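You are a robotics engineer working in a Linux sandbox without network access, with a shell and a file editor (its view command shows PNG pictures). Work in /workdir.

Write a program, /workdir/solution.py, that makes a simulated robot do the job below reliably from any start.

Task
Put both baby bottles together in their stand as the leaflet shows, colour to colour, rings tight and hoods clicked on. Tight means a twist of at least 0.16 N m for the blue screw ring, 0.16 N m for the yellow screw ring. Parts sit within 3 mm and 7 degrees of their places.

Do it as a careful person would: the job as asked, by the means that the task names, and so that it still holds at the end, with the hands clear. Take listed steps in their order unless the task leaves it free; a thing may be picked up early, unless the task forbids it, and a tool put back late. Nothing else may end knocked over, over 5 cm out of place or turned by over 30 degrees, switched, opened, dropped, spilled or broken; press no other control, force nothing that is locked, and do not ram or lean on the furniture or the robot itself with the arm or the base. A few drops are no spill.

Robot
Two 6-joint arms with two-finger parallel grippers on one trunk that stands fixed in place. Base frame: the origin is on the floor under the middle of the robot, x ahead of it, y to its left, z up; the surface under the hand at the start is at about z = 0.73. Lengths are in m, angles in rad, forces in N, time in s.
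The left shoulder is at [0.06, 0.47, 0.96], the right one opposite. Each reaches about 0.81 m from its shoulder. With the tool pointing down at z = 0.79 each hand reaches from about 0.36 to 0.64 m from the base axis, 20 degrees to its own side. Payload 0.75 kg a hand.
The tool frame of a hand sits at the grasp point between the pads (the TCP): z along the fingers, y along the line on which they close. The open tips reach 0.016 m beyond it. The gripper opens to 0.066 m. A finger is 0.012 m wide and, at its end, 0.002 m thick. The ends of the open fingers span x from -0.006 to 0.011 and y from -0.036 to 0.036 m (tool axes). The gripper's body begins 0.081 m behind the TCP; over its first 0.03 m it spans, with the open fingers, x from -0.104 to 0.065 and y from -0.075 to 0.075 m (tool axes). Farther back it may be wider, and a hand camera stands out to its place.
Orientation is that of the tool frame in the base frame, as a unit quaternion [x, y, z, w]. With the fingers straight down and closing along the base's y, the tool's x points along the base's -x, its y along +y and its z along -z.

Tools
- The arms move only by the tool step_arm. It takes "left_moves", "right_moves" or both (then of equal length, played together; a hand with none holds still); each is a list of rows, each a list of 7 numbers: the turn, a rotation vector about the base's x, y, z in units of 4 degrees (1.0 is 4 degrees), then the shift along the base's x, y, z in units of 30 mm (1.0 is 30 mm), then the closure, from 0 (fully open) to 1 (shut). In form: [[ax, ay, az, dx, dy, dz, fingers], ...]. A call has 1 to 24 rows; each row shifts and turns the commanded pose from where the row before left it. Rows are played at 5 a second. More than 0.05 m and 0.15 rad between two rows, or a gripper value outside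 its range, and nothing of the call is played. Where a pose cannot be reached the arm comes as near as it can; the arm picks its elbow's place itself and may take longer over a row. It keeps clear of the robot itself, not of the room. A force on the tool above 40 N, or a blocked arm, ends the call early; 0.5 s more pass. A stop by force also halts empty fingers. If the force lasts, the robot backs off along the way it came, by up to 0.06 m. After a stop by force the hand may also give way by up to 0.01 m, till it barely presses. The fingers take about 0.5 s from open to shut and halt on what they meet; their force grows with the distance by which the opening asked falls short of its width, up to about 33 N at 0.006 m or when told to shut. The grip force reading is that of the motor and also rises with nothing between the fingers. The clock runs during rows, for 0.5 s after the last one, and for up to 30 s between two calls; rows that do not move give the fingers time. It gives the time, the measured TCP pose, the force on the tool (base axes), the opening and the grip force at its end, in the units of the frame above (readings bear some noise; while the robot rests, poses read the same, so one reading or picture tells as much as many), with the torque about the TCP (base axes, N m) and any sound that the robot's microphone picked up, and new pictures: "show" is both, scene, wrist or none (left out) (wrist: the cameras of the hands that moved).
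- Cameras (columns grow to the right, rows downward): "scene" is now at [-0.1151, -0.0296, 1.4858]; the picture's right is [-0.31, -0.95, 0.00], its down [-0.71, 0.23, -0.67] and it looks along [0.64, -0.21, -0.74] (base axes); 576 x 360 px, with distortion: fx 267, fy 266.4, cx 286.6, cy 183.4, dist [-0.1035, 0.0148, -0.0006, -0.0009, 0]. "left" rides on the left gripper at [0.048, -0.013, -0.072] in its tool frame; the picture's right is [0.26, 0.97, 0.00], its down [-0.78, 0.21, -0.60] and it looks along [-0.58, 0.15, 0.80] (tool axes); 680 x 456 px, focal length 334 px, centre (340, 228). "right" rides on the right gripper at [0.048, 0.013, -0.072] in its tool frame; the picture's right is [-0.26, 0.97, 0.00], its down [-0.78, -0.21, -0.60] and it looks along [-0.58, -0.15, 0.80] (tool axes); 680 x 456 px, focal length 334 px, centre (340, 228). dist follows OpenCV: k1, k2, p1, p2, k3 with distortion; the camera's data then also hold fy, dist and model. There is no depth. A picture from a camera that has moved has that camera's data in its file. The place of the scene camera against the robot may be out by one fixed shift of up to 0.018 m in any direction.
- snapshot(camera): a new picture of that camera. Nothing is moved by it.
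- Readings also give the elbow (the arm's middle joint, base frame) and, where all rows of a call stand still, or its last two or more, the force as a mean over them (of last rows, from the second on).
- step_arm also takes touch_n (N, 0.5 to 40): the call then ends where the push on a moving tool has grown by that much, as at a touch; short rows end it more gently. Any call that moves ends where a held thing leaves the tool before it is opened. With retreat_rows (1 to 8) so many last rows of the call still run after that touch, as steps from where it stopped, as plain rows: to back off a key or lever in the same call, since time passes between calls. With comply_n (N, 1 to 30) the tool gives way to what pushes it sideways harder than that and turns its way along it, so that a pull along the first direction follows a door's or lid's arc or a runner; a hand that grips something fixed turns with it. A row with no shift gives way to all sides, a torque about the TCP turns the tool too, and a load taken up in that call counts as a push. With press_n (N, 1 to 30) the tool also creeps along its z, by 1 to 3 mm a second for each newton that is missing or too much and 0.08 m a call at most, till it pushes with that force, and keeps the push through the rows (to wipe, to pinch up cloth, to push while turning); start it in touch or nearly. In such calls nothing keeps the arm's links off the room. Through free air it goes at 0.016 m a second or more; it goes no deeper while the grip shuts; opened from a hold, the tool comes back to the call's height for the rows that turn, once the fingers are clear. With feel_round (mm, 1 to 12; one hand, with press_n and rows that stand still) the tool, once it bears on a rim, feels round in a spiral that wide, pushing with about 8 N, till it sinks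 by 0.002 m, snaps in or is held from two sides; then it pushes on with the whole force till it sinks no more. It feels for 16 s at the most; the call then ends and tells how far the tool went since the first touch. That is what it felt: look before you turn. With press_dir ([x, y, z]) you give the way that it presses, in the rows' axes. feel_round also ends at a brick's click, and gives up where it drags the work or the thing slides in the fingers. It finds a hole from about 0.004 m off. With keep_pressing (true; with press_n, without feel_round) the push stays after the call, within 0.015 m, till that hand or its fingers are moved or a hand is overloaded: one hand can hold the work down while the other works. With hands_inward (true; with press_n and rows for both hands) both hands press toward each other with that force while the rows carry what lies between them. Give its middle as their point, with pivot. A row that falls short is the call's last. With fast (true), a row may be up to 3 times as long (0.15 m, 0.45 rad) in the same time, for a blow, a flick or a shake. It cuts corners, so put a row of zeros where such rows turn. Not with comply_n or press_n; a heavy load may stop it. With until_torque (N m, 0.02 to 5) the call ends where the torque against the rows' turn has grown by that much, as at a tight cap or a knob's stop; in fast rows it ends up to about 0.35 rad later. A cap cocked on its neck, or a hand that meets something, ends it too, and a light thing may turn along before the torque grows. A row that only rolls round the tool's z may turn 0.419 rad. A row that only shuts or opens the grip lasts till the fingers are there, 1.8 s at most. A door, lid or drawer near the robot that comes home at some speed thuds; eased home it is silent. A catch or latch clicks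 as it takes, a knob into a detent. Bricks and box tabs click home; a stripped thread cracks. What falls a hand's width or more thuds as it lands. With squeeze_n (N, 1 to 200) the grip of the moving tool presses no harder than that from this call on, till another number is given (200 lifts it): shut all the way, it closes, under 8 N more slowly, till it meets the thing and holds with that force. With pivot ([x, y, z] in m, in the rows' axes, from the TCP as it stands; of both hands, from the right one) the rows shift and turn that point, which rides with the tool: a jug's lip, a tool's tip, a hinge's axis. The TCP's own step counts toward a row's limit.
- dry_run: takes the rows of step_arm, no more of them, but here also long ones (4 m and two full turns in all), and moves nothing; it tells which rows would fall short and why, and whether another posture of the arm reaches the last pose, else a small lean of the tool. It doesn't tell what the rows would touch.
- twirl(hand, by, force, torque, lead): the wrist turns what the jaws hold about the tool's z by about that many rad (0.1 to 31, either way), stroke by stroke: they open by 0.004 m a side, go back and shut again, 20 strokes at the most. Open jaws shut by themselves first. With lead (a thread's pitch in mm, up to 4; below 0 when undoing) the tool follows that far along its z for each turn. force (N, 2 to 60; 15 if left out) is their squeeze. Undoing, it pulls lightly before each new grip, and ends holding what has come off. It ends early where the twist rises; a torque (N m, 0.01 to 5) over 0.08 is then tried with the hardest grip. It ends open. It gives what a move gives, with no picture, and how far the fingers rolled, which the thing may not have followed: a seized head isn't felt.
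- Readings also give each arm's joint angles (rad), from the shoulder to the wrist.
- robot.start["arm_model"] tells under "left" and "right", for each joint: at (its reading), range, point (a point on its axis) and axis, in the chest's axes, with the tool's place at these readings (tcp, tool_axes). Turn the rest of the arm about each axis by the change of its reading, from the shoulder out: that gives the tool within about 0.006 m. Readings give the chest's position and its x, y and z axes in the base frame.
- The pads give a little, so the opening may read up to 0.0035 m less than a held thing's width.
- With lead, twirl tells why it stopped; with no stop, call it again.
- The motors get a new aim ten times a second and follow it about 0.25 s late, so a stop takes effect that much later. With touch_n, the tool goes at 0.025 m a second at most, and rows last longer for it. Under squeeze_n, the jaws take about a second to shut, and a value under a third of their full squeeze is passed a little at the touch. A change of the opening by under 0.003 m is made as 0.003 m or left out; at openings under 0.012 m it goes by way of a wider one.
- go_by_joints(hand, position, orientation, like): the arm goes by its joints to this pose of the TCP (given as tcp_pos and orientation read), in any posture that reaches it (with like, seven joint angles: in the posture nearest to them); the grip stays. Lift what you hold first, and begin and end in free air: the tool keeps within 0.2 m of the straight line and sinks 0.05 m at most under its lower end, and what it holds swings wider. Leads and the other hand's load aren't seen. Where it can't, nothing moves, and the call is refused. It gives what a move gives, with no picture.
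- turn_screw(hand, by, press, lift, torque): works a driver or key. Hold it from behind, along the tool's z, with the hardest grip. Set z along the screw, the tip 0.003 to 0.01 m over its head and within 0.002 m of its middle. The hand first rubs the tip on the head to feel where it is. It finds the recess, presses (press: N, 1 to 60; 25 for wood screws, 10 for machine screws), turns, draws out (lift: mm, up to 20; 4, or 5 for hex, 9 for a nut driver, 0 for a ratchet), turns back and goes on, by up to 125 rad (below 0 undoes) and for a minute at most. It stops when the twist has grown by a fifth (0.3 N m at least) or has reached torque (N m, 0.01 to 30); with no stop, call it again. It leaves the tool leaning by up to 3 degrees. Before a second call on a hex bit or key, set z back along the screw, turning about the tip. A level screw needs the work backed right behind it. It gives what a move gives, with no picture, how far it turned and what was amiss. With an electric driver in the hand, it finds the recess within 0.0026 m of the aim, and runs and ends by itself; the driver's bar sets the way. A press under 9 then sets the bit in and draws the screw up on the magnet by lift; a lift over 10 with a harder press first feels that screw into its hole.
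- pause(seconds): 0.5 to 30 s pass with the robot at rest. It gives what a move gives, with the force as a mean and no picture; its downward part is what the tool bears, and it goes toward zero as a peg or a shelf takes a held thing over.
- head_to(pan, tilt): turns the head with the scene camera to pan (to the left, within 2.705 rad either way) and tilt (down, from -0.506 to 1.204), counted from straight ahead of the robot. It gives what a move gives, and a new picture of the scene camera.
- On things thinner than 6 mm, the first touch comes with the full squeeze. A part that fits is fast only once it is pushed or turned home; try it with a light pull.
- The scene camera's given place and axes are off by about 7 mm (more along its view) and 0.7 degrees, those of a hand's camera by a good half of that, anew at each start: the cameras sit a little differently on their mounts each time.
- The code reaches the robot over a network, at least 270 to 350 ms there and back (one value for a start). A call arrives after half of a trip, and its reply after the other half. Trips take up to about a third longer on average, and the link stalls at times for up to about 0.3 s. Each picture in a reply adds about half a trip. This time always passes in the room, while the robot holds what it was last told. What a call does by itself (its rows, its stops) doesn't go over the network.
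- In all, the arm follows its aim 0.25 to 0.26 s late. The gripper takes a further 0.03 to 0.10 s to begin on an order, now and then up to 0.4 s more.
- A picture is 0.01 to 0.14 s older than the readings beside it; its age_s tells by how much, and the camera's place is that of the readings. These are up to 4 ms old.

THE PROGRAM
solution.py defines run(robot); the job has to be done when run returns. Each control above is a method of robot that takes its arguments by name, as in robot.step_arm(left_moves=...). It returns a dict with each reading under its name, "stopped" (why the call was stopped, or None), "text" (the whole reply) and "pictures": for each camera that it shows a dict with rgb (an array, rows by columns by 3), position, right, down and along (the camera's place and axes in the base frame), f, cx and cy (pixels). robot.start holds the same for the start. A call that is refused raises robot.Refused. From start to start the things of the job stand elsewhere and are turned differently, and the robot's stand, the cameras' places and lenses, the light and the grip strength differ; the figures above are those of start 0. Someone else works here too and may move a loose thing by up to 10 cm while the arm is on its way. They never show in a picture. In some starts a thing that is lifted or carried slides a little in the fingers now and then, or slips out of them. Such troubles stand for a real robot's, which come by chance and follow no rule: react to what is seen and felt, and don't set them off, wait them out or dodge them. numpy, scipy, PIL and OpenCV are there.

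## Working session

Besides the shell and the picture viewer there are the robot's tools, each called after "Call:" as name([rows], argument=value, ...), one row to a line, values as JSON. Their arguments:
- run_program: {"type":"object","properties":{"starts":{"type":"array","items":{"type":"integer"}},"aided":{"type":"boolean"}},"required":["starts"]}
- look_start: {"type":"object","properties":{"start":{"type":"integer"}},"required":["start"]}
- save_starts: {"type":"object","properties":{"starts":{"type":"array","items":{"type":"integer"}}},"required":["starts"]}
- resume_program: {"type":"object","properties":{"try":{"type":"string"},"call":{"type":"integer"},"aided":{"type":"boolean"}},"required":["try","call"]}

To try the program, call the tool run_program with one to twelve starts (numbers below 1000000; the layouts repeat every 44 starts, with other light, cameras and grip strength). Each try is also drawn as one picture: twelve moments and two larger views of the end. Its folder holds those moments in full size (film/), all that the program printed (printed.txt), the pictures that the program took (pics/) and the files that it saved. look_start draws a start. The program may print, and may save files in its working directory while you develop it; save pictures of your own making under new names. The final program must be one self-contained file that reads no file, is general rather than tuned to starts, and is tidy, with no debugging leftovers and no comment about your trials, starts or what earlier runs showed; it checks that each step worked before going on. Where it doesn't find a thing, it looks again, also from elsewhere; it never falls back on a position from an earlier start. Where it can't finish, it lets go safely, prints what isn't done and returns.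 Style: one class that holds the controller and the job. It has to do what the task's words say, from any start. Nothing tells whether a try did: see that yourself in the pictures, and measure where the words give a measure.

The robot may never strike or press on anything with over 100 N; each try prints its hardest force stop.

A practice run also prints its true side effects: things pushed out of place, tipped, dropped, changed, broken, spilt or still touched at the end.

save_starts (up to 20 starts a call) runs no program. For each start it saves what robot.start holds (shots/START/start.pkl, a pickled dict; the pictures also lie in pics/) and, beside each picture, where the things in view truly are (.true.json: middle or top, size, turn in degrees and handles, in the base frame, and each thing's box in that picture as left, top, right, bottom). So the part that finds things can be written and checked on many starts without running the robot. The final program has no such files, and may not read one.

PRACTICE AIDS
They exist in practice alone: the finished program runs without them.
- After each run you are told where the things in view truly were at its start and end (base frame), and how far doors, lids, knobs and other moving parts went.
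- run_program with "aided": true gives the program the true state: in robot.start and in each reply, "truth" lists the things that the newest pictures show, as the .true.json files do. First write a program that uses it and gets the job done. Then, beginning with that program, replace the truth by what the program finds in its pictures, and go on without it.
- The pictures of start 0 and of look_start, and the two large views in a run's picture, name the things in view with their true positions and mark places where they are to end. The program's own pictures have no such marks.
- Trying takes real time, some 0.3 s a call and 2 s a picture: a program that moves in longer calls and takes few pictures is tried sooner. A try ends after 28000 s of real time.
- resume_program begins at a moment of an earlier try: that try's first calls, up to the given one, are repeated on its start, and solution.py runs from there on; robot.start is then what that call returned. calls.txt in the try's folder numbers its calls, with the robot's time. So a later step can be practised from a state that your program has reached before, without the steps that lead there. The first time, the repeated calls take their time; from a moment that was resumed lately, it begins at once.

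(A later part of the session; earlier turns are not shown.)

```bash
cd /workdir; cat dev/p2.py
```

```text
class BottleJob:
    """The controller and the job. A step that fails raises RuntimeError; the job then looks again and retries."""

    def __init__(self, robot):
        self.robot, self.reading = robot, robot.start
        self.arms = {hand: SimpleNamespace(calibration=np.zeros(15), aim=forward(hand, self.joints(hand) - SAG),
                                           closure=0.0, load=None, grasp=None, hold=None, taken_at=0.0, origin=None)
                     for hand in SHOULDER}
        self.rng = np.random.default_rng(0)
        self.head, self.scene_error = HEAD_POSES[0], np.zeros(6)
        self.board, self.stand = make_thing("board", "green"), make_thing("stand", "white")
        self.loose = [make_thing(kind, "tan" if kind == "teat" else colour) for kind, colour in ORDER]
        self.things = []
        self.stacks = {}
        self.sounds = ""

    # Kinematics

    def joints(self, hand):
        axes = Rotation.from_quat(self.reading[hand + "_orientation"]).as_matrix()
        return inverse(hand, np.array(self.reading[hand + "_tcp_pos"]), axes)

    def tool(self, hand, q=None, calibration=None):
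        """The true pose of the tool at these joint readings."""
        c = self.arms[hand].calibration if calibration is None else calibration
        p, axes = forward(hand, (self.joints(hand) if q is None else q) + c[:6])
        return p + c[12:], axes

    def camera(self, hand, q, calibration=None):
        c = self.arms[hand].calibration if calibration is None else calibration
        offset, mount = camera_mount(hand)
        return compose(self.tool(hand, q, c), (offset + c[6:9], turn(c[9:12]) @ mount))

    def joints_for(self, hand, pose):
        c = self.arms[hand].calibration
        return inverse(hand, pose[0] - c[12:], pose[1], REACH + 0.006) - c[:6]

    def line(self, hand, pose, step=0.03, start=None):
        """Joint waypoints along a straight line of the tool."""
        p, axes = start or self.tool(hand)
        shift, rotation = pose[0] - p, turn_of(pose[1] @ axes.T)
        count = int(max(1, np.ceil(np.linalg.norm(shift) / step), np.ceil(np.linalg.norm(rotation) / 0.1)))
        return [self.joints_for(hand, (p + shift * t, turn(rotation * t) @ axes)) for t in np.arange(1, count + 1) / count]

    @staticmethod
    def sweep(hand, start, end):
        """Joint waypoints along a straight line of the joints."""
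        poses = [forward(hand, start + (end - start) * t) for t in np.linspace(0, 1, 9)]
        need = max(max(np.linalg.norm(b[0] - a[0]) / 0.028, np.linalg.norm(turn_of(b[1] @ a[1].T)) / 0.11)
                   for a, b in zip(poses, poses[1:]))
        count = int(np.ceil(8 * need)) or 1
        return [start + (end - start) * (i + 1) / count for i in range(count)]

    # Room to move

    def ground(self, points):
        on_board = (abs((points - self.board.p) @ self.board.R)[..., :2] < self.board.shape.half).all(-1)
        return np.where(on_board, BOARD_Z, TABLE_Z)

    def others(self, *ignored):
        return [thing for thing in self.things if not any(thing is other for other in (self.board, *ignored))]

    def room(self, pose, obstacles, extra=()):
        """The least distance of the open gripper, and of extra points on it, from the table, the leaflet and the obstacles."""
        local = np.vstack([GRIPPER, *extra])
        points = local @ pose[1].T + pose[0]
        over = points[:, 2] - self.ground(points)
        over += np.where(local[:, 2] > -0.01, np.minimum(4 * over, 0.012), 0)
        before_leaflet = self.board.p[0] + LEAFLET + 0.6 * (points[:, 2] - TABLE_Z) - points[:, 0]
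        near = [thing for thing in obstacles if np.linalg.norm(thing.p - pose[0]) < 0.35]
        return min(over.min(), before_leaflet.min() + 0.01, *(distance_to(thing, points) for thing in near))

    def load_points(self, hand):
        arm = self.arms[hand]
        return [arm.load.shape.hull @ arm.grasp[1] + invert(arm.grasp)[0]] if arm.load else []

    def strain(self, hand, pose):
        """How awkward a pose is for the arm; infinite where it can't take it."""
        reach = np.linalg.norm(pose[0] - self.arms[hand].calibration[12:] - HAND * pose[1][:, 2] - SHOULDER[hand])
        body = pose[0] - 0.14 * pose[1][:, 2]
        before_chest = body[0] - CHEST_X + max(0, body[2] - CHEST_Z) * 5
        if reach > REACH or before_chest < 0:
            return np.inf
        q = self.joints_for(hand, pose)
        if (q < JOINT_RANGE[0]).any() or (q > JOINT_RANGE[1]).any():
            return np.inf
        return 8 * max(0, reach - 0.56, 0.02 - before_chest) + 0.6 * max(0, 0.6 - q[4]) + 0.1 * abs(q[3]) + 0.1 * abs(q[5])

    def effort(self, hand, pose, rise, obstacles, limit=3.0):
        """The cost of coming down to a pose from that far above it; infinite beyond the limit."""
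        cost = (np.pi - tilt_of(pose[1])) ** 2
        for height in (0, rise):
            cost += self.strain(hand, raised(pose, height)) / 2 if cost < limit else np.inf
        if cost < limit:
            room = min(self.room(raised(pose, height), obstacles) for height in (0, 0.025))
            cost += 60 * max(0, 0.015 - room) if room > 0.004 else np.inf
        return cost if cost < limit else np.inf

    # Motion

    def command_for(self, hand, q, press=0.0):
        """The pose to ask for so that the soft joints rest at q and press down with that force."""
        give = jacobian(hand, q)[2] * press / STIFFNESS if press else 0
        return forward(hand, q - SAG - give)

    def follow(self, hand, path, rest=0, press=0.0, **options):
        """Plays joint waypoints, then that many rows at rest."""
        arm, rows = self.arms[hand], []
        for q, force in zip(path, np.broadcast_to(press, len(path))):
            (p, axes), arm.aim = arm.aim, self.command_for(hand, q, force)
            row = np.r_[turn_of(arm.aim[1] @ axes.T), arm.aim[0] - p]
            count = 1 + int(max(np.linalg.norm(row[:3]) / 0.145, np.linalg.norm(row[3:]) / 0.048))
            rows += [[*(row / count / np.repeat([np.radians(4), 0.03], 3)).tolist(), arm.closure]] * count
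        rows += [[0.0] * 6 + [arm.closure]] * rest
        for first in range(0, len(rows), 24):
            self.reading = self.robot.step_arm(**{hand + "_moves": rows[first:first + 24]}, **options)
            self.log(hand)  #D
            self.sounds += " ".join(line for line in self.reading["text"].splitlines() if line.startswith("heard"))
            if self.reading["stopped"] or "out of reach" in self.reading["text"]:
                arm.aim = forward(hand, self.joints(hand))
                raise RuntimeError(f"the {hand} arm stopped short: {self.reading['stopped'] or 'out of reach'}")

    def grip(self, hand, closure, **options):
        self.arms[hand].closure = closure
        self.follow(hand, [], rest=1, **options)
        return self.reading[hand + "_gripper_width"]

    def trim(self, hand, pose, point=np.zeros(3), gain=1.0):
        """Takes the tool's miss of a pose as an error of the command; gives the miss at a point of the tool."""
        arm, (p, axes), (now, now_axes) = self.arms[hand], pose, self.tool(hand)
        miss = p + axes @ point - now - now_axes @ point
        rotation = turn_of(axes @ now_axes.T)
        rotation *= gain * (np.linalg.norm(rotation) > 0.012)
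        arm.aim = arm.aim[0] - gain * miss + np.cross(rotation, axes @ point), turn(-rotation) @ arm.aim[1]
        return miss

    def settle(self, hand, pose, point=np.zeros(3), within=0.001, tries=5):
        """Comes down to a pose, always the same way for the joints' friction, till a point of the tool is in place."""
        arm = self.arms[hand]
        p, axes = self.tool(hand, self.joints_for(hand, pose) - RUN_UP)
        back = p - pose[0] + HAND * (pose[1] - axes)[:, 2]
        start = pose[0] + 0.025 * back / back[2] + 0.01 * unit(np.cross(UP, pose[0] - SHOULDER[hand])), pose[1]
        corner = pose[0] + 0.014 * back / back[2], pose[1]
        for attempt in range(tries):
            path = self.line(hand, start, 0.015)
            self.follow(hand, path + path[-1:] + self.line(hand, corner, 0.004, start) + self.line(hand, pose, 0.0025, corner), 1)
            miss = self.trim(hand, pose, point, 0)
            askew = np.linalg.norm(turn_of(pose[1] @ self.tool(hand)[1].T))
            self.note(f"      settle {attempt} miss {np.round(miss * 1000, 1)} {askew:.3f}")  #D
            if np.linalg.norm(miss[:2]) < within and abs(miss[2]) < 0.003 and askew < 0.02:
                arm.aim = arm.aim[0] - miss[2] * UP, arm.aim[1]
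                return
            self.trim(hand, pose, point, 0.7 if attempt else 1.0)
        if np.linalg.norm(miss) > 0.006:
            raise RuntimeError(f"the {hand} hand doesn't come to its place")

    def travel(self, hand, goal):
        """Goes to a pose in free air, no higher than the things on the way ask for."""
        start, extra, obstacles = self.tool(hand), self.load_points(hand), self.others(self.arms[hand].load)
        wanted = min(0.022, self.room(goal, obstacles, extra) - 0.003)
        for lift in np.arange(0, 0.3, 0.02):
            first = raised(start, lift)
            last = raised(goal, max(0, first[0][2] - goal[0][2]) if lift else 0)
            across = self.sweep(hand, self.joints_for(hand, first), self.joints_for(hand, last))
            if all(self.room(pose, obstacles, extra) > wanted for pose in [first] + [self.tool(hand, q) for q in across]):
                break
        else:
            raise RuntimeError(f"the {hand} hand finds no free way")
        rise = self.line(hand, first, 0.015, start) if lift else []
        descent = self.line(hand, goal, 0.02, last) if last[0][2] > goal[0][2] else []
        self.follow(hand, rise + rise[-1:] + across + across[-1:] * 2 + descent, rest=1)
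        if np.linalg.norm(self.tool(hand)[0] - goal[0]) > 0.04:
            raise RuntimeError(f"the {hand} hand was held up on its way")

    def park(self, hand):
        if np.linalg.norm(self.tool(hand)[0] - PARK[hand]) > 0.04:
            self.travel(hand, (PARK[hand], tool_axes(0, 0)))

    def make_way_for(self, hand):
        self.park("left" if hand == "right" else "right")

    # Seeing

    def scene_view(self):
        self.reading = self.robot.head_to(pan=self.head[0], tilt=self.head[1])
        picture = self.reading["pictures"]["scene"]
        rgb = np.asarray(picture["rgb"])
        view = SimpleNamespace(hand=None, f=2 * picture["f"], centre=np.array(rgb.shape[1::-1]) - 0.5, error=self.scene_error)
        lens = np.array([[picture["f"], 0, picture["cx"] - 0.5], [0, picture.get("fy", picture["f"]), picture["cy"] - 0.5], [0, 0, 1]])
        straight = np.array([[view.f, 0, view.centre[0]], [0, view.f, view.centre[1]], [0, 0, 1]])
        lookup = cv2.initUndistortRectifyMap(lens, np.array(picture.get("dist", np.zeros(5)), float), None, straight,
                                             (2 * rgb.shape[1], 2 * rgb.shape[0]), cv2.CV_32FC1)
        view.given = np.array(picture["position"]), self.camera_axes(picture)
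        return self.develop(view, cv2.remap(rgb, *lookup, cv2.INTER_CUBIC))

    def hand_view(self, hand):
        self.follow(hand, [], rest=1, show="wrist")
        picture = self.reading["pictures"][hand]
        view = SimpleNamespace(hand=hand, f=picture["f"], centre=np.array([picture["cx"], picture["cy"]]) - 0.5, error=np.zeros(6))
        view.q = inverse(hand, np.array(self.reading[hand + "_tcp_pos"]), self.camera_axes(picture) @ camera_mount(hand)[1].T)
        return self.develop(view, np.asarray(picture["rgb"]))

    @staticmethod
    def camera_axes(picture):
        return Rotation.from_matrix(np.column_stack([picture["right"], picture["down"], picture["along"]])).as_matrix()

    def develop(self, view, rgb):
        self.keep(view, rgb)  #D
        view.image = (cv2.GaussianBlur(rgb.astype(np.float32), (0, 0), 0.7) * 100).astype(np.uint16)
        view.maps, view.held = colour_maps(rgb), []
        self.aim_view(view)
        return view

    def aim_view(self, view):
        p, axes = self.camera(view.hand, view.q) if view.hand else view.given
        view.p, view.R = p + view.error[:3], turn(view.error[3:]) @ axes

    def look_around(self, hand, points):
        """A picture of each point that the hand can get a view of, each from another side."""
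        self.make_way_for(hand)
        views = []
        for point in points:
            for _ in range(200):
                heading = bearing(hand, point) + self.rng.uniform(-0.7, 0.7)
                axes = tool_axes(heading, self.rng.uniform(-0.1, 0.55)) @ about_z(self.rng.choice([-1.4, -0.7, 0, 0, 0.7, 1.4]))
                sight = axes @ [self.rng.uniform(-0.5, -0.25), self.rng.uniform(-0.2, 0.2), 1]
                offset = axes @ camera_mount(hand)[0]
                height = max(0.92, point[2] + 0.1) + self.rng.uniform(0, 0.06)
                pose = point + sight * (height + offset[2] - point[2]) / sight[2] - offset, axes
                if self.strain(hand, pose) < 0.45 and self.room(pose, self.others()) > 0.035:
                    self.travel(hand, pose)
                    views.append(self.hand_view(hand))
                    break
        return views

    def look_beside(self, hand, pose):
        """Two pictures of what lies under a pose, past the fingers and their load."""
        across = unit(pose[1][:, 1] * [1, 1, 0])
        backward = np.cross(UP, across) * (0.015 + 0.1 * pose[1][2, 0])
        obstacles, views = self.others(self.arms[hand].load), []
        for side in (1, -1, 0.5, -0.5, 0):
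            choices = [(pose[0] + 0.065 * side * across + share * backward + lift * UP, pose[1])
                       for share in (1, 0, -1) for lift in np.arange(0, 0.1, 0.015)]
            free = [p for p in choices if self.strain(hand, p) < np.inf and self.room(p, obstacles, self.load_points(hand)) > 0.018]
            if free and len(views) < 2:
                self.travel(hand, free[0])
                views.append(self.inspect(hand) if self.arms[hand].load else self.hand_view(hand))
        return views or [self.hand_view(hand)]

    def adjust(self, matches, things, calibrate=False):
        """One Gauss-Newton step on the things' poses and, if asked, on the arms' calibration and each view's own error."""
        matches = [match for match in matches if match is not None and len(match.points)]
        views = list({id(match.view): match.view for match in matches}.values()) if calibrate else []
        column, spreads, misses = {}, [], []

        def add(key, spread, miss):
            column[key] = slice(len(spreads), len(spreads) + len(spread))
            spreads.extend(spread)
            misses.extend(miss)

        for thing in things:
            p, axes, spread = thing.prior
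            rotation = turn_of(turn_between(axes[:, 2], thing.R[:, 2]) if thing.shape.round else thing.R @ axes.T)
            add(id(thing), spread, np.r_[(thing.p - p) @ thing.R, rotation @ thing.R])
        for hand in self.arms if calibrate else ():
            add(hand, CALIBRATION_SPREAD, self.arms[hand].calibration)
        for view in views:
            add(id(view), np.repeat((0.0003, 0.001) if view.hand else (0.015, 0.015), 3), view.error)
        normal = np.diag(np.array(spreads) ** -2.0)
        gradient = normal @ misses
        motions = {}
        for view in views:
            motion = np.zeros((6, len(spreads)))
            motion[:, column[id(view)]] = np.eye(6)
            if view.hand:
                p, axes = self.camera(view.hand, view.q)
                for i, d in enumerate(np.eye(15) * 1e-5):
                    moved, turned = self.camera(view.hand, view.q, self.arms[view.hand].calibration + d)
                    motion[:, column[view.hand].start + i] = np.r_[moved - p, turn_of(turned @ axes.T)] / 1e-5
            motions[id(view)] = twist_about(view.p, np.eye(3)) @ motion
        for match in matches:
            motion = -motions[id(match.view)] if calibrate else np.zeros((6, len(spreads)))
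            motion[:, column[id(match.thing)]] = twist_about(match.thing.p, match.thing.R)
            square, slope = twist_equations(match)
            used = np.flatnonzero(motion.any(0))
            normal[np.ix_(used, used)] += motion[:, used].T @ square @ motion[:, used]
            gradient += motion.T @ slope
        step = -np.linalg.solve(normal, gradient)
        for thing in things:
            change = step[column[id(thing)]]
            thing.p, thing.R = thing.p + thing.R @ change[:3], thing.R @ turn(change[3:])
        for hand in self.arms if calibrate else ():
            self.arms[hand].calibration = self.arms[hand].calibration + step[column[hand]]
        for view in views:
            view.error = view.error + step[column[id(view)]]
            self.aim_view(view)

    def fit(self, views, things, distances=(), spans=(10, 6, 4, 3, 2), calibrate=False):
        """Fits the things to the pictures, by colour within the distances, then by edges within the spans.

        Gives the share of each one's outline that the pictures confirm."""
        for distance in distances:
            matches = [match_blob(view, thing, self.things, distance) for view in views for thing in things]
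            for _ in range(6 if calibrate else 3):
                self.adjust(matches, things, calibrate)
            for view in views:
                self.aim_view(view)
        for span in spans:
            matches = [match_edges(view, thing, self.things, span) for view in views for thing in things]
            for _ in range(3):
                self.adjust(matches, things, calibrate)
        own = [[match for match in matches if match is not None and match.thing is thing] for thing in things]
        return [sum(match.confirmed for match in some) / max(30, sum(match.expected for match in some)) for some in own]

    def refine(self, thing, views, shift, tilt):
        """Fits a thing that should be near its pose, searching ever wider till it fits well; gives the best share."""
        set_prior(thing, shift, tilt)
        fits = []
        for distances, spans in (((), (8, 5, 3, 2)), ((), (24, 16, 10, 6, 4, 3, 2)), ((0.012,), (12, 8, 5, 3, 2))):
            thing.p, thing.R = thing.prior[:2]
            fits.append((*self.fit(views, [thing], distances, spans), thing.p, thing.R))
            if fits[-1][0] > 0.85:
                break
        share, thing.p, thing.R = max(fits, key=lambda fit: fit[0])
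        return share

    def knows(self, thing):
        return any(thing is other for other in self.things)

    def forget(self, thing):
        self.things = [other for other in self.things if other is not thing]

    def near_edge(self, p):
        outside = (abs((p - self.board.p) @ self.board.R)[:2] - self.board.shape.half).max()
        return abs(outside) < 0.03

    def guesses(self, view, thing, attitudes):
        """Poses on the table at which the thing would explain a patch of its colour, best first."""
        shape, colour, offset = thing.pieces[-1]
        patches = np.where(covered(view, self.things), 0, view.maps[COLOURS.index(colour)])
        scale = pixels_per_metre(view, on_level(view, view.centre[None], BOARD_Z)[0].clip([0.2, -0.5, 0], [0.6, 0.3, 1]))
        step = max(3, int(0.014 * scale))
        rows, columns = np.nonzero(cv2.blur(patches, (3 * step, 3 * step))[::step, ::step] > 50)
        pixels = np.column_stack([columns, rows]) * step
        found = []
        for axes in attitudes:
            middle = axes @ (offset + UP * shape.height / 2)
            foot = -(shape.hull @ axes[2]).min() if thing.shape.round else 0
            places = on_level(view, pixels, BOARD_Z + foot + middle[2])
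            for pixel, place in zip(pixels, places):
                if (place[:2] > WORK_AREA[0]).all() and (place[:2] < [self.board.p[0] + LEAFLET, WORK_AREA[1, 1]]).all():
                    level = self.ground(place) + foot + middle[2]
                    thing.p, thing.R = on_level(view, pixel[None], level)[0] - middle, axes
                    match = match_blob(view, thing, self.things, 0.009)
                    if match is not None:
                        p = on_level(view, (pixel + match.shift)[None], level)[0] - middle
                        found.append((match.score * min(1, match.count / 30), p, axes))
        best = []
        for _, p, axes in sorted(found, key=lambda guess: -guess[0]):
            if len(best) < 3 and all(np.linalg.norm(p - a) > 0.015 or np.linalg.norm(axes - b) > 0.9 for a, b in best):
                best.append((p, axes))
        return best

    def locate(self, thing, views):
        """Fits a thing that is roughly placed; one that seems to stand flat is set on what it stands on."""
        flat = not thing.shape.round or (not any(view.hand for view in views) and tilt_of(thing.R) < 0.01)
        set_prior(thing, [0.012, 0.012, 0.0005 if flat else 0.005], 0.003 if flat else 0.25)
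        share, = self.fit(views, [thing], (0.012,), (12, 8, 6, 4, 3, 2))
        if not flat and tilt_of(thing.R) < 0.07 and abs(lowest(thing) - self.ground(thing.p)) < 0.004:
            thing.p, thing.R = np.r_[middle_of(thing)[:2], self.ground(thing.p)], np.eye(3)
            set_prior(thing, [0.003, 0.003, 0.0003], 0.001)
            share, = self.fit(views, [thing], spans=(4, 3, 2))
        return share

    def search(self, thing, views, enough, fallen=False):
        """Looks for a thing among what the known things don't explain, and adds it to them if it is found."""
        self.forget(thing)
        attitudes = [about_z(a) for a in SPINS] if thing.kind == "stand" else [np.eye(3)]
        if fallen:
            attitudes += [about_z(a) @ about_y(tilt) for tilt in PARTS[thing.kind].rests for a in SPINS[::2 if tilt < 3 else 24]]
        best, before = (0, thing.p, thing.R), (thing.p, thing.R)
        for view in views:
            for thing.p, thing.R in self.guesses(view, thing, attitudes):
                share = self.locate(thing, views)
                self.note(f"      guess {thing.name} {share:.2f} {np.round(thing.p, 3)} {tilt_of(thing.R):.2f}")  #D
                best = max(best, (share, thing.p, thing.R), key=lambda fit: fit[0])
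                if share > 0.88:
                    break
            if best[0] > 0.8:
                break
        thing.p, thing.R = best[1:] if best[0] > enough else before
        if best[0] > enough:
            self.things.append(thing)
        return best[0] > enough

    def search_missing(self, views):
        for enough, fallen in ((0.78, False), (0.55, True)):
            for part in self.loose:
                if not self.knows(part):
                    self.search(part, views, enough, fallen)

    def find_board(self, scene):
        rows, columns = np.nonzero(cv2.erode(scene.maps[COLOURS.index("green")], np.ones((3, 3), np.uint8)) > 150)
        points = on_level(scene, np.column_stack([columns, rows]), BOARD_Z)[:, :2]
        points = points[(points > WORK_AREA[0]).all(1) & (points < WORK_AREA[1]).all(1)]
        if len(points) < 2000:
            return False
        low, high = np.percentile(points, [0.5, 99.5], axis=0)
        self.board.p, self.board.R = np.r_[(low + high) / 2, TABLE_Z], np.eye(3)
        set_prior(self.board, [0.02, 0.02, 0.0005], 0.002)
        self.fit([scene], [self.board], spans=(20, 12, 6, 3))
        self.things = [self.board]
        return True

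    def overview(self, scene):
        if not (self.find_board(scene) and self.search(self.stand, [scene], 0.35)):
            return False
        for part in self.loose:
            self.search(part, [scene], 0.45)
        return True

    def calibrate(self, views, distances):
        """Fits both arms and all known things to the pictures together, and drops the things that they don't bear out."""
        for thing in self.things:
            level = not thing.shape.round or (tilt_of(thing.R) < 0.05 and not self.near_edge(thing.p))
            set_prior(thing, [0.02, 0.02, 0.0004 if level else 0.006], 0.002 if level else 0.2)
        shares = self.fit(views, self.things, distances, (10, 6, 4, 3, 2) if distances else (4, 3, 2), calibrate=True)
        self.note("calibrate " + " ".join(f"{t.name} {s:.2f}" for t, s in zip(self.things, shares)))  #D
        self.things = [thing for thing, share in zip(self.things, shares) if share > (0.78 if distances else 0.55) or not thing.shape.round]
        return np.median(shares) > 0.5

    def identify(self, scene, views):
        """Calibrates the arms and finds the parts."""
        if not self.calibrate([scene] + views, (0.035, 0.012)):
            return False
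        self.search_missing(views)
        self.calibrate([scene] + views, ())
        self.scene_error = scene.error
        for part in self.loose:
            if self.knows(part):
                self.locate(part, views)
        return True

    def survey(self):
        for hand in self.arms:
            self.travel(hand, (PARK[hand], tool_axes(0, 0)))
        for self.head in HEAD_POSES:
            scene = self.scene_view()
            if not self.overview(scene):
                continue
            views = []
            for hand, side in (("right", -1), ("left", 1)):
                places = np.column_stack([np.resize([0.05, -0.04, 0.1], 9), side * np.linspace(0.24, -0.08, 9), np.full(9, 0.03)])
                views += self.look_around(hand, self.board.p + places)
            self.dump_survey(scene, views)  #D
            if self.identify(scene, views):
                return
            for arm in self.arms.values():
                arm.calibration = np.zeros(15)
            self.park("left")
        raise RuntimeError("the stand and the parts weren't found")
```

```bash
cd /workdir; cat dev/p3.py | head -330
```

```text
    def confirms(self, view, thing):
        """Whether the picture shows the thing in its place, or can't show it."""
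        match = match_edges(view, thing, self.things, 4)
        self.note(f"      confirm {thing.name} {match and (match.confirmed, match.expected)}")  #D
        return match is None or match.expected < 15 or match.confirmed > 0.45 * match.expected

    def find_stand(self, views, anywhere=False):
        """Fits the stand with all that stands in it, then each bottle in its socket; tells whether it was found."""
        stand, things = self.stand, self.things
        whole = make_thing("stand", "white", np.r_[stand.p[:2], BOARD_Z], stand.R)
        whole.pieces[1:1] = [(shape, shade, offset + SOCKET_AT[colour])
                             for colour, stack in self.stacks.items() for shape, shade, offset in stack.pieces]
        self.things = [self.board] + self.others(stand, *self.stacks.values(), *(arm.load for arm in self.arms.values()))
        share = self.refine(whole, views, [0.006, 0.006, 0.0005], 0.002)
        found = share > 0.58 or anywhere and self.search(whole, views, 0.55)
        self.things = things
        self.note(f"      stand {share:.2f} {found} moved {np.round((whole.p - stand.p) * 1000, 1)} yaw {np.degrees(turn_of(whole.R)[2]):.1f}")  #D
        if found:
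            stand.p, stand.R = whole.p, about_z(turn_of(whole.R)[2])
            for colour, stack in self.stacks.items():
                stack.p, stack.R = stand.p + stand.R @ SOCKET_AT[colour], np.eye(3)
                set_prior(stack, [0.0008, 0.0008, 0.0002], 0.001)
                self.fit(views, [stack], spans=(5, 3, 2))
        self.sketch(views[0], "stand")  #D
        self.sketch(views[-1], "stand")  #D
        return found

    def check_stand(self, views):
        if not self.find_stand(views):
            raise RuntimeError("the stand isn't where it was")

    def review(self):
        """Checks from the head that all things are where they were, and looks for those that aren't."""
        for hand in self.arms:
            self.park(hand)
        scene = self.scene_view()
        for part in self.loose:
            if self.knows(part) and not self.confirms(scene, part):
                self.forget(part)
        if not self.confirms(scene, self.stand):
            self.find_stand([scene], anywhere=True)
            self.check_stand(self.study(self.stand.p))
        missing = [part for part in self.loose if not self.knows(part)]
        self.search_missing([scene])
        self.note(f"   missing {[part.name for part in missing]}") if missing else None  #D
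        for part in missing:
            self.forget(part)
        for part in missing:
            if not self.knows(part):
                self.search_missing(self.study(np.r_[middle_of(part)[:2], BOARD_Z + 0.02]))

    def study(self, p, count=3):
        """Pictures of a place from several sides, by the nearer hand."""
        return self.look_around(min(self.arms, key=lambda hand: np.linalg.norm(SHOULDER[hand] - p)), [p] * count)

    def hunt(self, part, colour):
        """Looks for a missing part in its seat, then all over the table; tells whether it is in its seat."""
        if self.on_seat(part, colour, self.study(self.seat(part, colour))):
            return True
        for place in [np.array([x, y, BOARD_Z]) for y in (-0.1, -0.32, 0.12, -0.55, 0.35) for x in (0.28, 0.54)]:
            if not self.knows(part):
                self.search_missing(self.study(place, 2))
        if not self.knows(part):
            raise RuntimeError(f"the {part.name} wasn't found")
        return False

    # Planning

    def seat(self, part, colour):
        foot = self.stacks[colour].p if colour in self.stacks else self.stand.p + self.stand.R @ SOCKET_AT[colour]
        return foot + PARTS[part.kind].seat * UP

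    def part_for(self, kind, colour):
        parts = [part for part in self.loose if part.kind == kind and part.colour in (colour, "tan")]
        return max(parts, key=lambda part: (self.knows(part), part.p @ self.stand.R @ SOCKET_AT[colour]))

    def grips(self, part):
        """Each hand, grasp and hold for a part; from its foot's side the fingers can take it only where it is widest."""
        return [(hand, grasp_of(hold, lean), hold) for hand in self.arms for hold in map(HOLDS.get, PARTS[part.kind].holds)
                for lean in LEANS if abs(lean) < 1.5 or hold.width > 2 * part.shape.radius - 0.001]

    def held_grip(self, hand):
        """The grip that a hand has; fingers that came lower than planned are no reason to reject a place."""
        arm = self.arms[hand]
        return hand, raised(arm.grasp, max(0, arm.taken_at - arm.grasp[0][2])), arm.hold

    def efforts(self, grips, frame, obstacles):
        """For each grip of a part that has this pose, the least effort, and the pose spun about its axis for that."""
        costs, frames = np.full(len(grips), 3.0), [None] * len(grips)
        for turned in (spun(frame, spin) for spin in SPINS):
            for i, (hand, grasp, hold) in enumerate(grips):
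                if turned[1][2] @ grasp[1][:, 2] < -0.2:
                    cost = hold.bother + self.effort(hand, compose(turned, grasp), 0.085, obstacles, costs[i] - hold.bother)
                    if cost < costs[i]:
                        costs[i], frames[i] = cost, turned
        return np.where(costs < 3, costs, np.inf), frames

    def foresee(self, part):
        """What will stand in the way when it is this part's turn."""
        kinds = list(PARTS)[:list(PARTS).index(part.kind) + 1]
        towers = [make_thing("bottle", colour, self.stand.p + self.stand.R @ at) for colour, at in SOCKET_AT.items()]
        for tower in towers:
            tower.pieces = [(SHAPES[kind], tower.colour, PARTS[kind].seat * UP) for kind in kinds]
        return towers + [thing for thing in self.others(part) if thing.kind not in kinds[:-1]]

    def hemmed_in(self, part):
        """Whether a part can be gripped much better now than at its turn."""
        if part.shifted or not self.knows(part):
            return False
        now, later = (min(self.efforts(self.grips(part), (part.p, part.R), obstacles)[0])
                      for obstacles in (self.others(part), self.foresee(part)))
        return later > max(0.65, now + 0.2)

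    def spots(self, part, lying):
        """Poses on free parts of the board, near both arms, in which to set a part down."""
        grid = [self.board.p + self.board.R @ (x, y, BOARD_Z - TABLE_Z) for x in np.linspace(-0.115, 0.115, 13)
                for y in np.linspace(-0.245, 0.245, 25)]
        room = [min(distance_to(thing, np.array([p + 0.005 * UP])) for thing in self.others(part)) for p in grid]
        remote = [max(np.linalg.norm((p - shoulder)[:2]) for shoulder in SHOULDER.values()) for p in grid]
        order = np.argsort(np.array(remote) - 2 * np.minimum(room, 0.09))
        frames = []
        for i in order:
            if len(frames) < 18 and room[i] > 0.046 and all(np.linalg.norm(grid[i] - p) > 0.035 for p, _ in frames):
                frames.append((np.r_[grid[i][:2], BOARD_Z], np.eye(3)))
        for i in [i for i in order if lying and room[i] > 0.04 + part.shape.height / 2][:8:4]:
            for axes in (about_z(a) @ about_y(tilt) for tilt in PARTS[part.kind].rests if tilt < 3 for a in SPINS[::2]):
                foot = grid[i][:2] - axes[:2, 2] * part.shape.height / 2
                frames.append((np.r_[foot, BOARD_Z - (part.shape.hull @ axes[2]).min()], axes))
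        return frames

    def plan(self, part, colour, early, holder=None):
        """The next move: a grip, the part's pose as it is picked up or put down, and whether that is its seat.

        A part goes by way of the board where no single grip serves well, or where it is too early for its seat."""
        grips, seat = self.grips(part), self.seat(part, colour)
        count, around_seat = len(grips), self.others(part, self.stacks.get(colour))
        if holder:
            first = np.r_[np.full(count, np.inf), 0]
            grips.append(self.held_grip(holder))
        else:
            first, starts = self.efforts(grips, (part.p, part.R), around_seat if part.p[2] > 0.8 else self.others(part))
        onward, ends = self.efforts(grips, (seat, np.eye(3)), around_seat)
        onward[[hold.bother > 0 for _, _, hold in grips]] = np.inf
        rest = onward + (np.inf if early else 0)
        if min(first + rest) > RELAY_EFFORT + 0.6:
            lying = not any(cost < 1.5 and tilt_of(grasp[1]) > 2.1 for cost, (_, grasp, _) in zip(first, grips))
            obstacles = self.others(part) + (self.foresee(part)[:2] if early else [])
            tables = [self.efforts(grips, spot, obstacles) for spot in self.spots(part, lying)]
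            for costs, frames in tables * 2:
                detour = costs + RELAY_EFFORT + min((costs + onward)[:count])
                ends = [new if better else old for new, old, better in zip(frames, ends, detour < rest)]
                rest, onward = np.minimum(rest, detour), np.minimum(onward, detour)
        i = np.argmin(first + rest)
        if first[i] + rest[i] == np.inf:
            raise RuntimeError(f"no grip brings the {part.name} to its place")
        self.note(f"   plan {part.name}->{colour} {grips[i][0]} lean {np.pi - tilt_of(grips[i][1][1]):.2f} low {grips[i][2].low} cost {first[i]:.2f}+{rest[i]:.2f} from {np.round(part.p, 3)} to {np.round(ends[i][0], 3)} tilt {tilt_of(ends[i][1]):.2f} early {early}")  #D
        return grips[i], (ends if holder else starts)[i], ends[i][0] is seat

    def plan_stroke(self, stack):
        """The hand, the grasp and the run of headings that turn a ring farthest with the least lean."""
        strokes = []
        for hand in self.arms:
            spins = bearing(hand, stack.p) + np.arange(13, -14, -1) * 0.135
            for lean in np.arange(0, 0.85, 0.1):
                grasp = grasp_of(HOLDS["rim"], lean)
                costs = np.array([self.effort(hand, compose((stack.p + RING_HOME * UP, about_z(spin)), grasp), 0.04,
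                                              self.others(stack), lean ** 2 + 0.55) for spin in spins])
                able = np.flatnonzero(costs < np.inf)
                for run in np.split(able, np.flatnonzero(np.diff(able) > 1) + 1):
                    if len(run) > 6:
                        strokes.append((2 * lean ** 2 + 7 / len(run), hand, grasp, spins[run]))
        if not strokes:
            raise RuntimeError("no hand can turn the ring")
        return min(strokes, key=lambda stroke: stroke[0])[1:]

    # Handling

    def lower(self, hand, pose, height, beyond=0.0, lag=0.0047):
        """Comes down to a pose from that far above it in short stages; tells whether the hand kept up within the lag."""
        stages = [raised(pose, h) for h in np.linspace(height, 0.002, 2 + int(height / 0.014))]
        for above, below in zip(stages, stages[1:]):
            self.follow(hand, self.line(hand, below, 0.003, above))
            miss = self.trim(hand, below, gain=0)
            self.note(f"      lower {(below[0][2] - pose[0][2]) * 1000:.0f} miss {np.round(miss * 1000, 1)} F {self.reading[hand + '_ft_force']} w {self.reading[hand + '_gripper_width']}")  #D
            if miss[2] < -lag:
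                return False
            self.trim(hand, below, gain=0.6 if miss[2] > -0.55 * lag else 0)
        self.follow(hand, self.line(hand, raised(pose, -beyond), 0.003, stages[-1]), rest=1)
        self.note(f"      lowered miss {np.round((pose[0] - self.tool(hand)[0]) * 1000, 1)} F {self.reading[hand + '_ft_force']} w {self.reading[hand + '_gripper_width']}")  #D
        return True

    def rise(self, hand, height):
        self.follow(hand, self.line(hand, raised(self.tool(hand), height), 0.008), rest=1)

    def let_go(self, hand):
        """Takes the weight off the hand, opens it and lifts it clear of what it held."""
        arm, tool = self.arms[hand], self.tool(hand)
        part, arm.load = arm.load, None
        self.follow(hand, self.line(hand, tool))
        self.grip(hand, 0.0)
        if part:
            (part.p, part.R), part.squash = compose(tool, invert(arm.grasp)), np.ones(3)
            self.rise(hand, highest(part) + 0.04 - tool[0][2])

    def holds(self, hand):
        return self.reading[hand + "_gripper_width"] > 0.3 * self.arms[hand].hold.width

    def inspect(self, hand):
        """Measures how the held part sits in the fingers; gives the picture."""
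        arm, view = self.arms[hand], self.hand_view(hand)
        part, kind, tool = arm.load, PARTS[arm.load.kind], self.tool(hand, view.q)
        if not self.holds(hand):
            raise RuntimeError(f"the {part.name} slipped out of the fingers")
        if part.kind in SOFT:
            dent = max(0, arm.hold.width - self.reading[hand + "_gripper_width"] - 0.0004)
            part.squash[1] = 1 - min(dent, 0.006) / HOLDS[kind.holds[0]].width
        share = 0.0
        for slide, swing in ((0, 0), (0.005, 0), (0, 2.5), (0, -2.5), (0.01, 0), (0.016, 0), (0.023, 0)):
            if share < 0.8:
                part.p, part.R = raised(compose((tool[0], tool[1] @ about_y(swing * kind.sway)), invert(arm.grasp)), -slide)
                fitted = self.refine(part, [view], [0.003, 0.0005, 0.003], [0.004, kind.sway])
                if not share or fitted > share + 0.05:
                    share, best = fitted, (part.p, part.R)
        part.p, part.R = best
        self.note(f"      held {share:.2f} w {self.reading[hand + '_gripper_width']} foot {np.round(invert(arm.grasp)[0] * 1000, 1)} -> {np.round(compose(invert(tool), (part.p, part.R))[0] * 1000, 1)} axis {np.round(arm.grasp[1][2], 3)} -> {np.round(tool[1].T @ part.R[:, 2], 3)}")  #D
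        self.sketch(view, "held", part)  #D
        if share < 0.58:
            raise RuntimeError(f"the {part.name} isn't seen clearly in the fingers")
        arm.grasp, view.held = compose(invert((part.p, part.R)), tool), [SimpleNamespace(**vars(part))]
        return view

    def check_hold(self, hand):
        arm = self.arms[hand]
        if arm.grasp[0][2] - arm.taken_at > PARTS[arm.load.kind].slack:
            raise RuntimeError(f"the {arm.load.name} slid in the fingers")

    def confirm_near(self, thing, views):
        """Corrects the pose of a thing that should be about where it was."""
        before, flat = (thing.p, thing.R), tilt_of(thing.R) < 0.03
        share = self.refine(thing, views, [0.005, 0.005, 0.0005] if flat else 0.004, 0.002 if flat else 0.05)
        self.note(f"      near {thing.name} {share:.2f} moved {np.round((thing.p - before[0]) * 1000, 1)}")  #D
        self.sketch(views[-1], "near")  #D
        if share < 0.5:
            thing.p, thing.R = before
            raise RuntimeError(f"the {thing.name} isn't where it was")

    def close_on(self, hand, hold, pose, axis, tries):
        """Shuts the fingers, again a little up or down the axis while they catch the wrong width; gives the pose that did it."""
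        for attempt in range(tries):
            if attempt:
                self.grip(hand, 0.0)
                pose = pose[0] + 0.0015 * np.sign(error) * axis, pose[1]
                self.settle(hand, pose)
            error = self.grip(hand, 1.0, squeeze_n=hold.squeeze) - hold.width
            self.note(f"      gripped {error + hold.width:.4f} {self.reading[hand + '_finger_force']}")  #D
            if -0.008 < error < 0.002:
                return pose
            if error < -0.9 * hold.width:
                break
        raise RuntimeError(f"the {hand} hand's fingers didn't close on their part")

    def pick(self, part, hand, grasp, hold):
        arm = self.arms[hand]
        height = highest(part) + 0.034 - compose((part.p, part.R), grasp)[0][2]
        self.travel(hand, raised(compose((part.p, part.R), grasp), height + 0.015))
        self.confirm_near(part, [self.hand_view(hand)])
        pose = compose((part.p, part.R), grasp)
        self.settle(hand, raised(pose, height), within=0.002)
        if not self.lower(hand, pose, height, 0.001, lag=0.009):
            raise RuntimeError(f"the {hand} hand met something over the {part.name}")
        self.close_on(hand, hold, pose, part.R[:, 2], 3 if part.kind == "teat" else 1)
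        arm.load, arm.hold, arm.taken_at, arm.origin = part, hold, grasp[0][2], (part.p, part.R)
        arm.grasp = (self.tool(hand)[0] - part.p) @ part.R * [1, 0, 1], grasp[1]
        self.rise(hand, 0.025)
        self.inspect(hand)
        self.check_hold(hand)

    def set_down(self, hand, frame):
        pose = compose(frame, self.arms[hand].grasp)
        self.settle(hand, raised(pose, 0.025), within=0.004)
        self.lower(hand, pose, 0.025, 0.003)
        self.let_go(hand)

    def set_aside(self, hand, frame):
        part = self.arms[hand].load
        self.travel(hand, raised(compose(frame, self.arms[hand].grasp), 0.05))
        self.inspect(hand)
        self.set_down(hand, frame)
        part.p, part.R = frame

    def unload(self, hand):
        """Sets the held part down by feel, on the nearest good spot or else where it came from."""
        arm = self.arms[hand]
        choices = [(99, arm.origin)]
        for spot in self.spots(arm.load, True):
            (cost,), (frame,) = self.efforts([self.held_grip(hand)], spot, self.others(arm.load))
            choices.append((cost + 2 * tilt_of(spot[1]) + 3 * np.linalg.norm(spot[0] - self.tool(hand)[0]), frame))
        frame = min(choices, key=lambda choice: choice[0])[1]
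        self.travel(hand, raised(compose(frame, arm.grasp), 0.04))
        self.set_down(hand, frame)

    def deliver(self, hand, colour, axes):
        """Lines the held part up over its seat, by eye, and lets it go once it has sunk into it.

        Where it meets the rim it is lifted and tried again, a little along the camera's sight, which is judged least well."""
        arm = self.arms[hand]
        part, kind, self.sounds, aside = arm.load, PARTS[arm.load.kind], "", 0

        def pose(height):
            return compose((self.seat(part, colour) + aside + height * UP, axes), arm.grasp)

        def lined_up(height, within, tilt):
            miss = part.p - self.seat(part, colour) - aside - height * UP
            self.note(f"      lined up {height} {np.round(miss * 1000, 1)} tilt {tilt_of(part.R):.3f} {self.true_offset(part, colour)}")  #D
            return np.linalg.norm(miss[:2]) < within and abs(miss[2]) < 0.0033 and tilt_of(part.R) < tilt

        def hover(height, within):
            self.settle(hand, pose(height), invert(arm.grasp)[0], within)
            views.append(self.inspect(hand))
            return self.find_stand(views[-4:])

        views = self.look_beside(hand, pose(kind.clear))
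        self.check_hold(hand)
        seen = self.find_stand(views)
        self.travel(hand, pose(kind.clear + 0.024))
        if not hover(kind.clear, 0.004) and not seen:
            self.check_stand(views[-1:])
        for nudge in (0, 0, 0.0012, -0.0012)[:kind.tries]:
            aside = nudge * unit(np.cross(pose(0)[1][:, 1], UP))
```

```bash
cd /workdir; cat dev/p3.py | tail -n +331; cat dev/build.py; cat dev/r_x.py; ls dev
```

```text
            for _ in range(3):
                hover(kind.gap, kind.within)
                if lined_up(kind.gap, 1.5 * kind.within, 0.05):
                    break
            if self.lower(hand, pose(0), kind.gap, 0.0015) and self.inspect(hand) and lined_up(0, 0.005, 0.12):
                self.let_go(hand)
                return self.on_seat(part, colour, [self.hand_view(hand)]) or self.on_seat(part, colour, self.study(part.p))
            self.rise(hand, 0.012)
            views.clear()
        self.rise(hand, kind.clear)
        raise RuntimeError(f"the {part.name} didn't go into its seat")

    def on_seat(self, part, colour, views):
        """Whether the pictures show the part in its seat; if so, it joins that bottle."""
        self.forget(part)
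        self.things.append(part)
        part.p, part.R = self.seat(part, colour), np.eye(3)
        self.find_stand(views)
        part.p = seat = self.seat(part, colour)
        share = self.refine(part, views, 0.0015, 0.05)
        miss = part.p - seat
        self.note(f"   on seat {share:.2f} {np.round(miss * 1000, 1)} tilt {tilt_of(part.R):.3f} {self.true_offset(part, colour)}")  #D
        self.sketch(views[0], "seat")  #D
        if share < 0.65 or np.linalg.norm(miss[:2]) > 0.0028 or abs(miss[2]) > 0.003 or tilt_of(part.R) > 0.07:
            self.forget(part)
            if len(views) > 1:
                self.search_askew(part, seat, views)
            return False
        self.loose = [other for other in self.loose if other is not part]
        if part.kind == "bottle":
            part.p, part.R = np.r_[middle_of(part)[:2], BOARD_Z + SOCKET_AT[colour][2]], np.eye(3)
            self.stacks[colour] = part
        else:
            self.stacks[colour].pieces.append((part.shape, part.colour, PARTS[part.kind].seat * UP))
            self.forget(part)
        return True

    def search_askew(self, part, seat, views):
        """Looks for a part that hangs crooked on its seat."""
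        fits = []
        for axes in [np.eye(3)] + [about_z(a) @ about_y(tilt) for tilt in (0.3, 0.65, 1.0) for a in SPINS[::3]]:
            part.p, part.R = seat + 0.01 * (UP - axes[:, 2]) + 0.003 * UP, axes
            set_prior(part, 0.008, 0.25)
            fits.append((*self.fit(views, [part], (0.015,), (12, 8, 5, 3, 2)), part.p, part.R))
        share, part.p, part.R = max(fits, key=lambda fit: fit[0])
        self.note(f"   askew {share:.2f} {np.round((part.p - seat) * 1000, 1)} tilt {tilt_of(part.R):.3f}")  #D
        if share > 0.6:
            self.things.append(part)

    # The steps

    def next_part(self, kind, colour):
        """The part to handle now, its bottle's colour, and whether it is only to be moved out of a tight corner."""
        queue = [(self.part_for(*step), step[1], step != (kind, colour)) for step in ORDER[ORDER.index((kind, colour)):]]
        return next((entry for entry in queue if entry[0].kind != kind and self.hemmed_in(entry[0])), queue[0])

    def mount(self, kind, colour):
        """Brings a part to its seat; first moves aside the parts that would be out of reach later."""
        for _ in range(8):
            self.review()
            for part in self.loose:
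                if part.kind == kind and part.colour in (colour, "tan") and not self.knows(part) and self.hunt(part, colour):
                    return
            part, bottle, early = self.next_part(kind, colour)
            part.shifted |= early
            if (tilt_of(part.R) > 0.03 or self.near_edge(part.p)) and self.locate(part, self.study(middle_of(part))) < 0.55:
                self.forget(part)
                continue
            (hand, grasp, hold), (part.p, part.R), _ = self.plan(part, bottle, early)
            self.make_way_for(hand)
            self.pick(part, hand, grasp, hold)
            _, frame, seated = self.plan(part, bottle, early, hand)
            if not seated:
                self.set_aside(hand, frame)
            elif self.deliver(hand, colour, frame[1]):
                return
        raise RuntimeError(f"the {colour} bottle's {kind} isn't in its place")

    def ring_height(self, stack, views):
        """Measures where a bottle is and how high its ring sits on it."""
        self.check_stand(views)
        shape, colour, offset = stack.pieces.pop()
        ring = make_thing("ring", colour, stack.p + offset)
        share = self.refine(ring, views, [0.0005, 0.0005, 0.002], 0.002)
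        height = ring.p[2] - stack.p[2] if share > 0.55 else offset[2]
        stack.pieces.append((shape, colour, height * UP))
        self.note(f"   ring {share:.2f} height {offset[2] * 1000:.1f} -> {height * 1000:.1f} {self.true_ring(colour)}")  #D
        return height

    def twist(self, hand, path, press):
        """Plays a part of a stroke; gives the torque against it."""
        self.follow(hand, path, press=press)
        self.note(f"      turn {len(path)} F {self.reading[hand + '_ft_force']} T {self.reading[hand + '_ft_torque']} w {self.reading[hand + '_gripper_width']} p {np.round(self.tool(hand)[0] * 1000, 1)}")  #D
        return self.reading[hand + "_ft_torque"][2]

    def stroke(self, hand, path, heights, friction):
        """Turns the gripped ring, pressing on it so that the bottle's foot holds against the twist.

        Near home it goes bit by bit and feels the twist. Gives how far it got and whether the ring is tight."""
        press = SCREW_PRESS * np.interp(heights - RING_HOME, [0.001, 0.0015], [1, 0.75])
        last, twists = max(0, (heights > RING_HOME + 0.001).sum() - 1), [0, 0]
        self.twist(hand, path[:1] * 3 + path[:last + 1], np.r_[press[0] * np.arange(1, 4) / 4, press[:last + 1]])
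        while last < len(path) - 1 and not (twists[-2] > TWIST and twists[-1] > 1.4 * TWIST):
            first, last = last + 1, min(last + 3, len(path) - 1)
            twists.append(self.twist(hand, path[first:last + 1], press[first:last + 1]) - friction)
        self.follow(hand, [path[last]] * 3, press=press[last] * np.array([2, 1, 0]) / 3)
        return last, twists[-2] > TWIST and twists[-1] > 1.4 * TWIST

    def tighten(self, colour):
        """Screws a ring down stroke by stroke, always about the same axis, so that the stand doesn't wander."""
        self.review()
        stack = self.stacks[colour]
        hand, grasp, spins = self.plan_stroke(stack)
        self.note(f"   stroke {hand} lean {np.pi - tilt_of(grasp[1]):.2f} spins {spins[0]:.2f} {spins[-1]:.2f}")  #D

        def pose(spin, height):
            return compose((foot + height * UP, about_z(spin)), grasp)

        def path(heights):
            return [self.joints_for(hand, pose(*at)) for at in np.broadcast(spins, heights)]

        foot = stack.p
        self.make_way_for(hand)
        height = self.ring_height(stack, self.look_beside(hand, pose(np.median(spins), RING_HOME + 0.06)))
        foot, last, tight = stack.p, 6, False
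        self.travel(hand, pose(spins[0], height + 0.06))
        self.settle(hand, pose(spins[0], height + 0.035), within=0.004)
        friction = np.mean([self.twist(hand, path(height + 0.035)[i:i + 2], 0.0) for i in (1, 3, 5)])
        for _ in range(int(10 * np.pi / np.ptp(spins))):
            self.follow(hand, path(height + 0.035)[last::-1])
            self.check_stand([self.hand_view(hand)])
            self.note(f"   height {height * 1000:.1f} off {np.round((stack.p - foot) * 1000, 1)} {self.true_ring(colour)}")  #D
            if np.linalg.norm((stack.p - foot)[:2]) > 0.004:
                foot = stack.p
            self.settle(hand, pose(spins[0], height + 0.013), within=0.0012)
            if not self.lower(hand, pose(spins[0], height), 0.013, lag=0.007):
                raise RuntimeError(f"the {hand} hand met something over the {colour} ring")
            self.close_on(hand, HOLDS["rim"], pose(spins[0], height), UP, 1)
            heights = np.maximum(RING_HOME, height - PITCH * (spins[0] - spins) / (2 * np.pi))
            last, tight = self.stroke(hand, path(heights), heights, friction)
            height = heights[last]
            stack.pieces[-1] = (*stack.pieces[-1][:2], height * UP)
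            self.grip(hand, 0.0)
            self.rise(hand, 0.065 if tight else 0.03)
            if tight:
                break
        if not tight or self.ring_height(stack, [self.hand_view(hand)]) > RING_HOME + 0.0042:
            raise RuntimeError(f"the {colour} ring isn't tight")

    def click(self, colour):
        """Presses on a hood's top with the shut fingers till it is heard to snap."""
        self.review()
        stack = self.stacks[colour]
        grips = [(hand, grasp_of(HOLDS["top"], lean), HOLDS["top"]) for hand in self.arms for lean in np.arange(0, 0.85, 0.1)]
        costs, frames = self.efforts(grips, (stack.p + stack.pieces[-1][2], np.eye(3)), self.others(stack))
        if min(costs) == np.inf:
            raise RuntimeError(f"no hand can press the {colour} hood")
        (hand, grasp, _), (_, axes) = grips[np.argmin(costs)], frames[np.argmin(costs)]
        self.make_way_for(hand)
        self.travel(hand, raised(compose((stack.p + stack.pieces[-1][2], axes), grasp), 0.035))
        self.check_stand([self.hand_view(hand)])
        pose = compose((stack.p + stack.pieces[-1][2], axes), grasp)
        self.grip(hand, 1.0, squeeze_n=200)
        self.settle(hand, raised(pose, 0.008))
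        self.lower(hand, pose, 0.008)
        q, force = self.joints_for(hand, pose), 0.0
        while "snap" not in self.sounds and force < 36:
            force += 6
            self.follow(hand, [q] * 3, press=force - np.array([4, 2, 0]))
            self.note(f"      press {force} F {self.reading[hand + '_ft_force']} p {np.round((self.tool(hand)[0] - pose[0]) * 1000, 1)}")  #D
        self.follow(hand, [q] * 4, press=force * np.arange(3, -1, -1) / 4)
        self.rise(hand, 0.04)
        self.grip(hand, 0.0)
        if "snap" not in self.sounds:
            raise RuntimeError(f"the {colour} hood didn't click")
        self.check_stand([self.hand_view(hand)])

    # The job

    def back_off(self):
        """Sets down what the hands carry, opens them and takes them out of the way."""
        for hand, arm in self.arms.items():
            if arm.load and not self.holds(hand):
                arm.load.squash = np.ones(3)
                self.forget(arm.load)
                arm.load = None
            if arm.load:
                self.unload(hand)
            elif arm.closure:
                self.let_go(hand)
        for hand in self.arms:
            self.park(hand)

    def attempt(self, step, *arguments):
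        for failures in range(8):
            try:
                if failures:
                    self.back_off()
                return step(*arguments)
            except (RuntimeError, self.robot.Refused) as trouble:
                print(f"Trouble: {trouble}")
                self.note(f"  !! {trouble} t={self.reading['t']} calls={self.calls}")  #D
        raise RuntimeError("it failed again and again")

    def run(self):
        steps = [("look at the table", self.survey)]
        for kind, colour in ORDER:
            steps.append((f"put the {kind} for the {colour} socket in place", self.mount, kind, colour))
            if kind == "ring":
                steps.append((f"tighten the {colour} ring", self.tighten, colour))
            if kind == "hood":
                steps.append((f"click the {colour} hood on", self.click, colour))
        try:
            while steps:
                self.checkpoint(steps)  #D
                self.attempt(*steps[0][1:])
                steps.pop(0)
        except RuntimeError:
            print("Not done: " + "; ".join(step[0] for step in steps))
        try:
            self.attempt(self.back_off)
        except RuntimeError:
            print("Not done: clear the hands")
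        if not steps:
            print("Both bottles are together in the stand.")


def run(robot):
    BottleJob(robot).run()
import sys, re, os
d='/workdir/dev/'
parts=[open(d+f).read() for f in ('p1.py','p2.py','p3.py') if os.path.exists(d+f)]
s=''.join(parts)
open(d+'job.py','w').write(s+'\n\n'+open(d+'dbg2.py').read())
clean=''.join(l for l in s.splitlines(True) if not l.rstrip().endswith('#D'))
open(d+'clean.py','w').write(clean)
if len(sys.argv)>1:
    if sys.argv[1]=='clean': open('/workdir/solution.py','w').write(clean)
    else: open('/workdir/solution.py','w').write(open(d+'job.py').read()+(open(d+sys.argv[1]).read() if sys.argv[1]!='debug' else ''))
def run(robot):
    J = BottleJob(robot); J.__dict__.update(pickle.load(open('/workdir/runs/038_start38/dbg/cp_264.pkl', "rb"))); J.stop_at = J.resume_steps-1
    J.arms['right'].aim=forward('right',J.joints('right')-SAG); J.calls=288
    for a in J.arms.values(): a.origin=None
    J.rise('right',.06)
    try: J.run()
    except SystemExit: pass
__pycache__
ba.py
base.py
build.py
clean.py
core.py
dbg.py
dbg2.py
exp.py
job.py
kin.py
mont.py
p1.py
p2.py
p3.py
r_dry.py
r_survey.py
r_x.py
refit.py
vis.py
```

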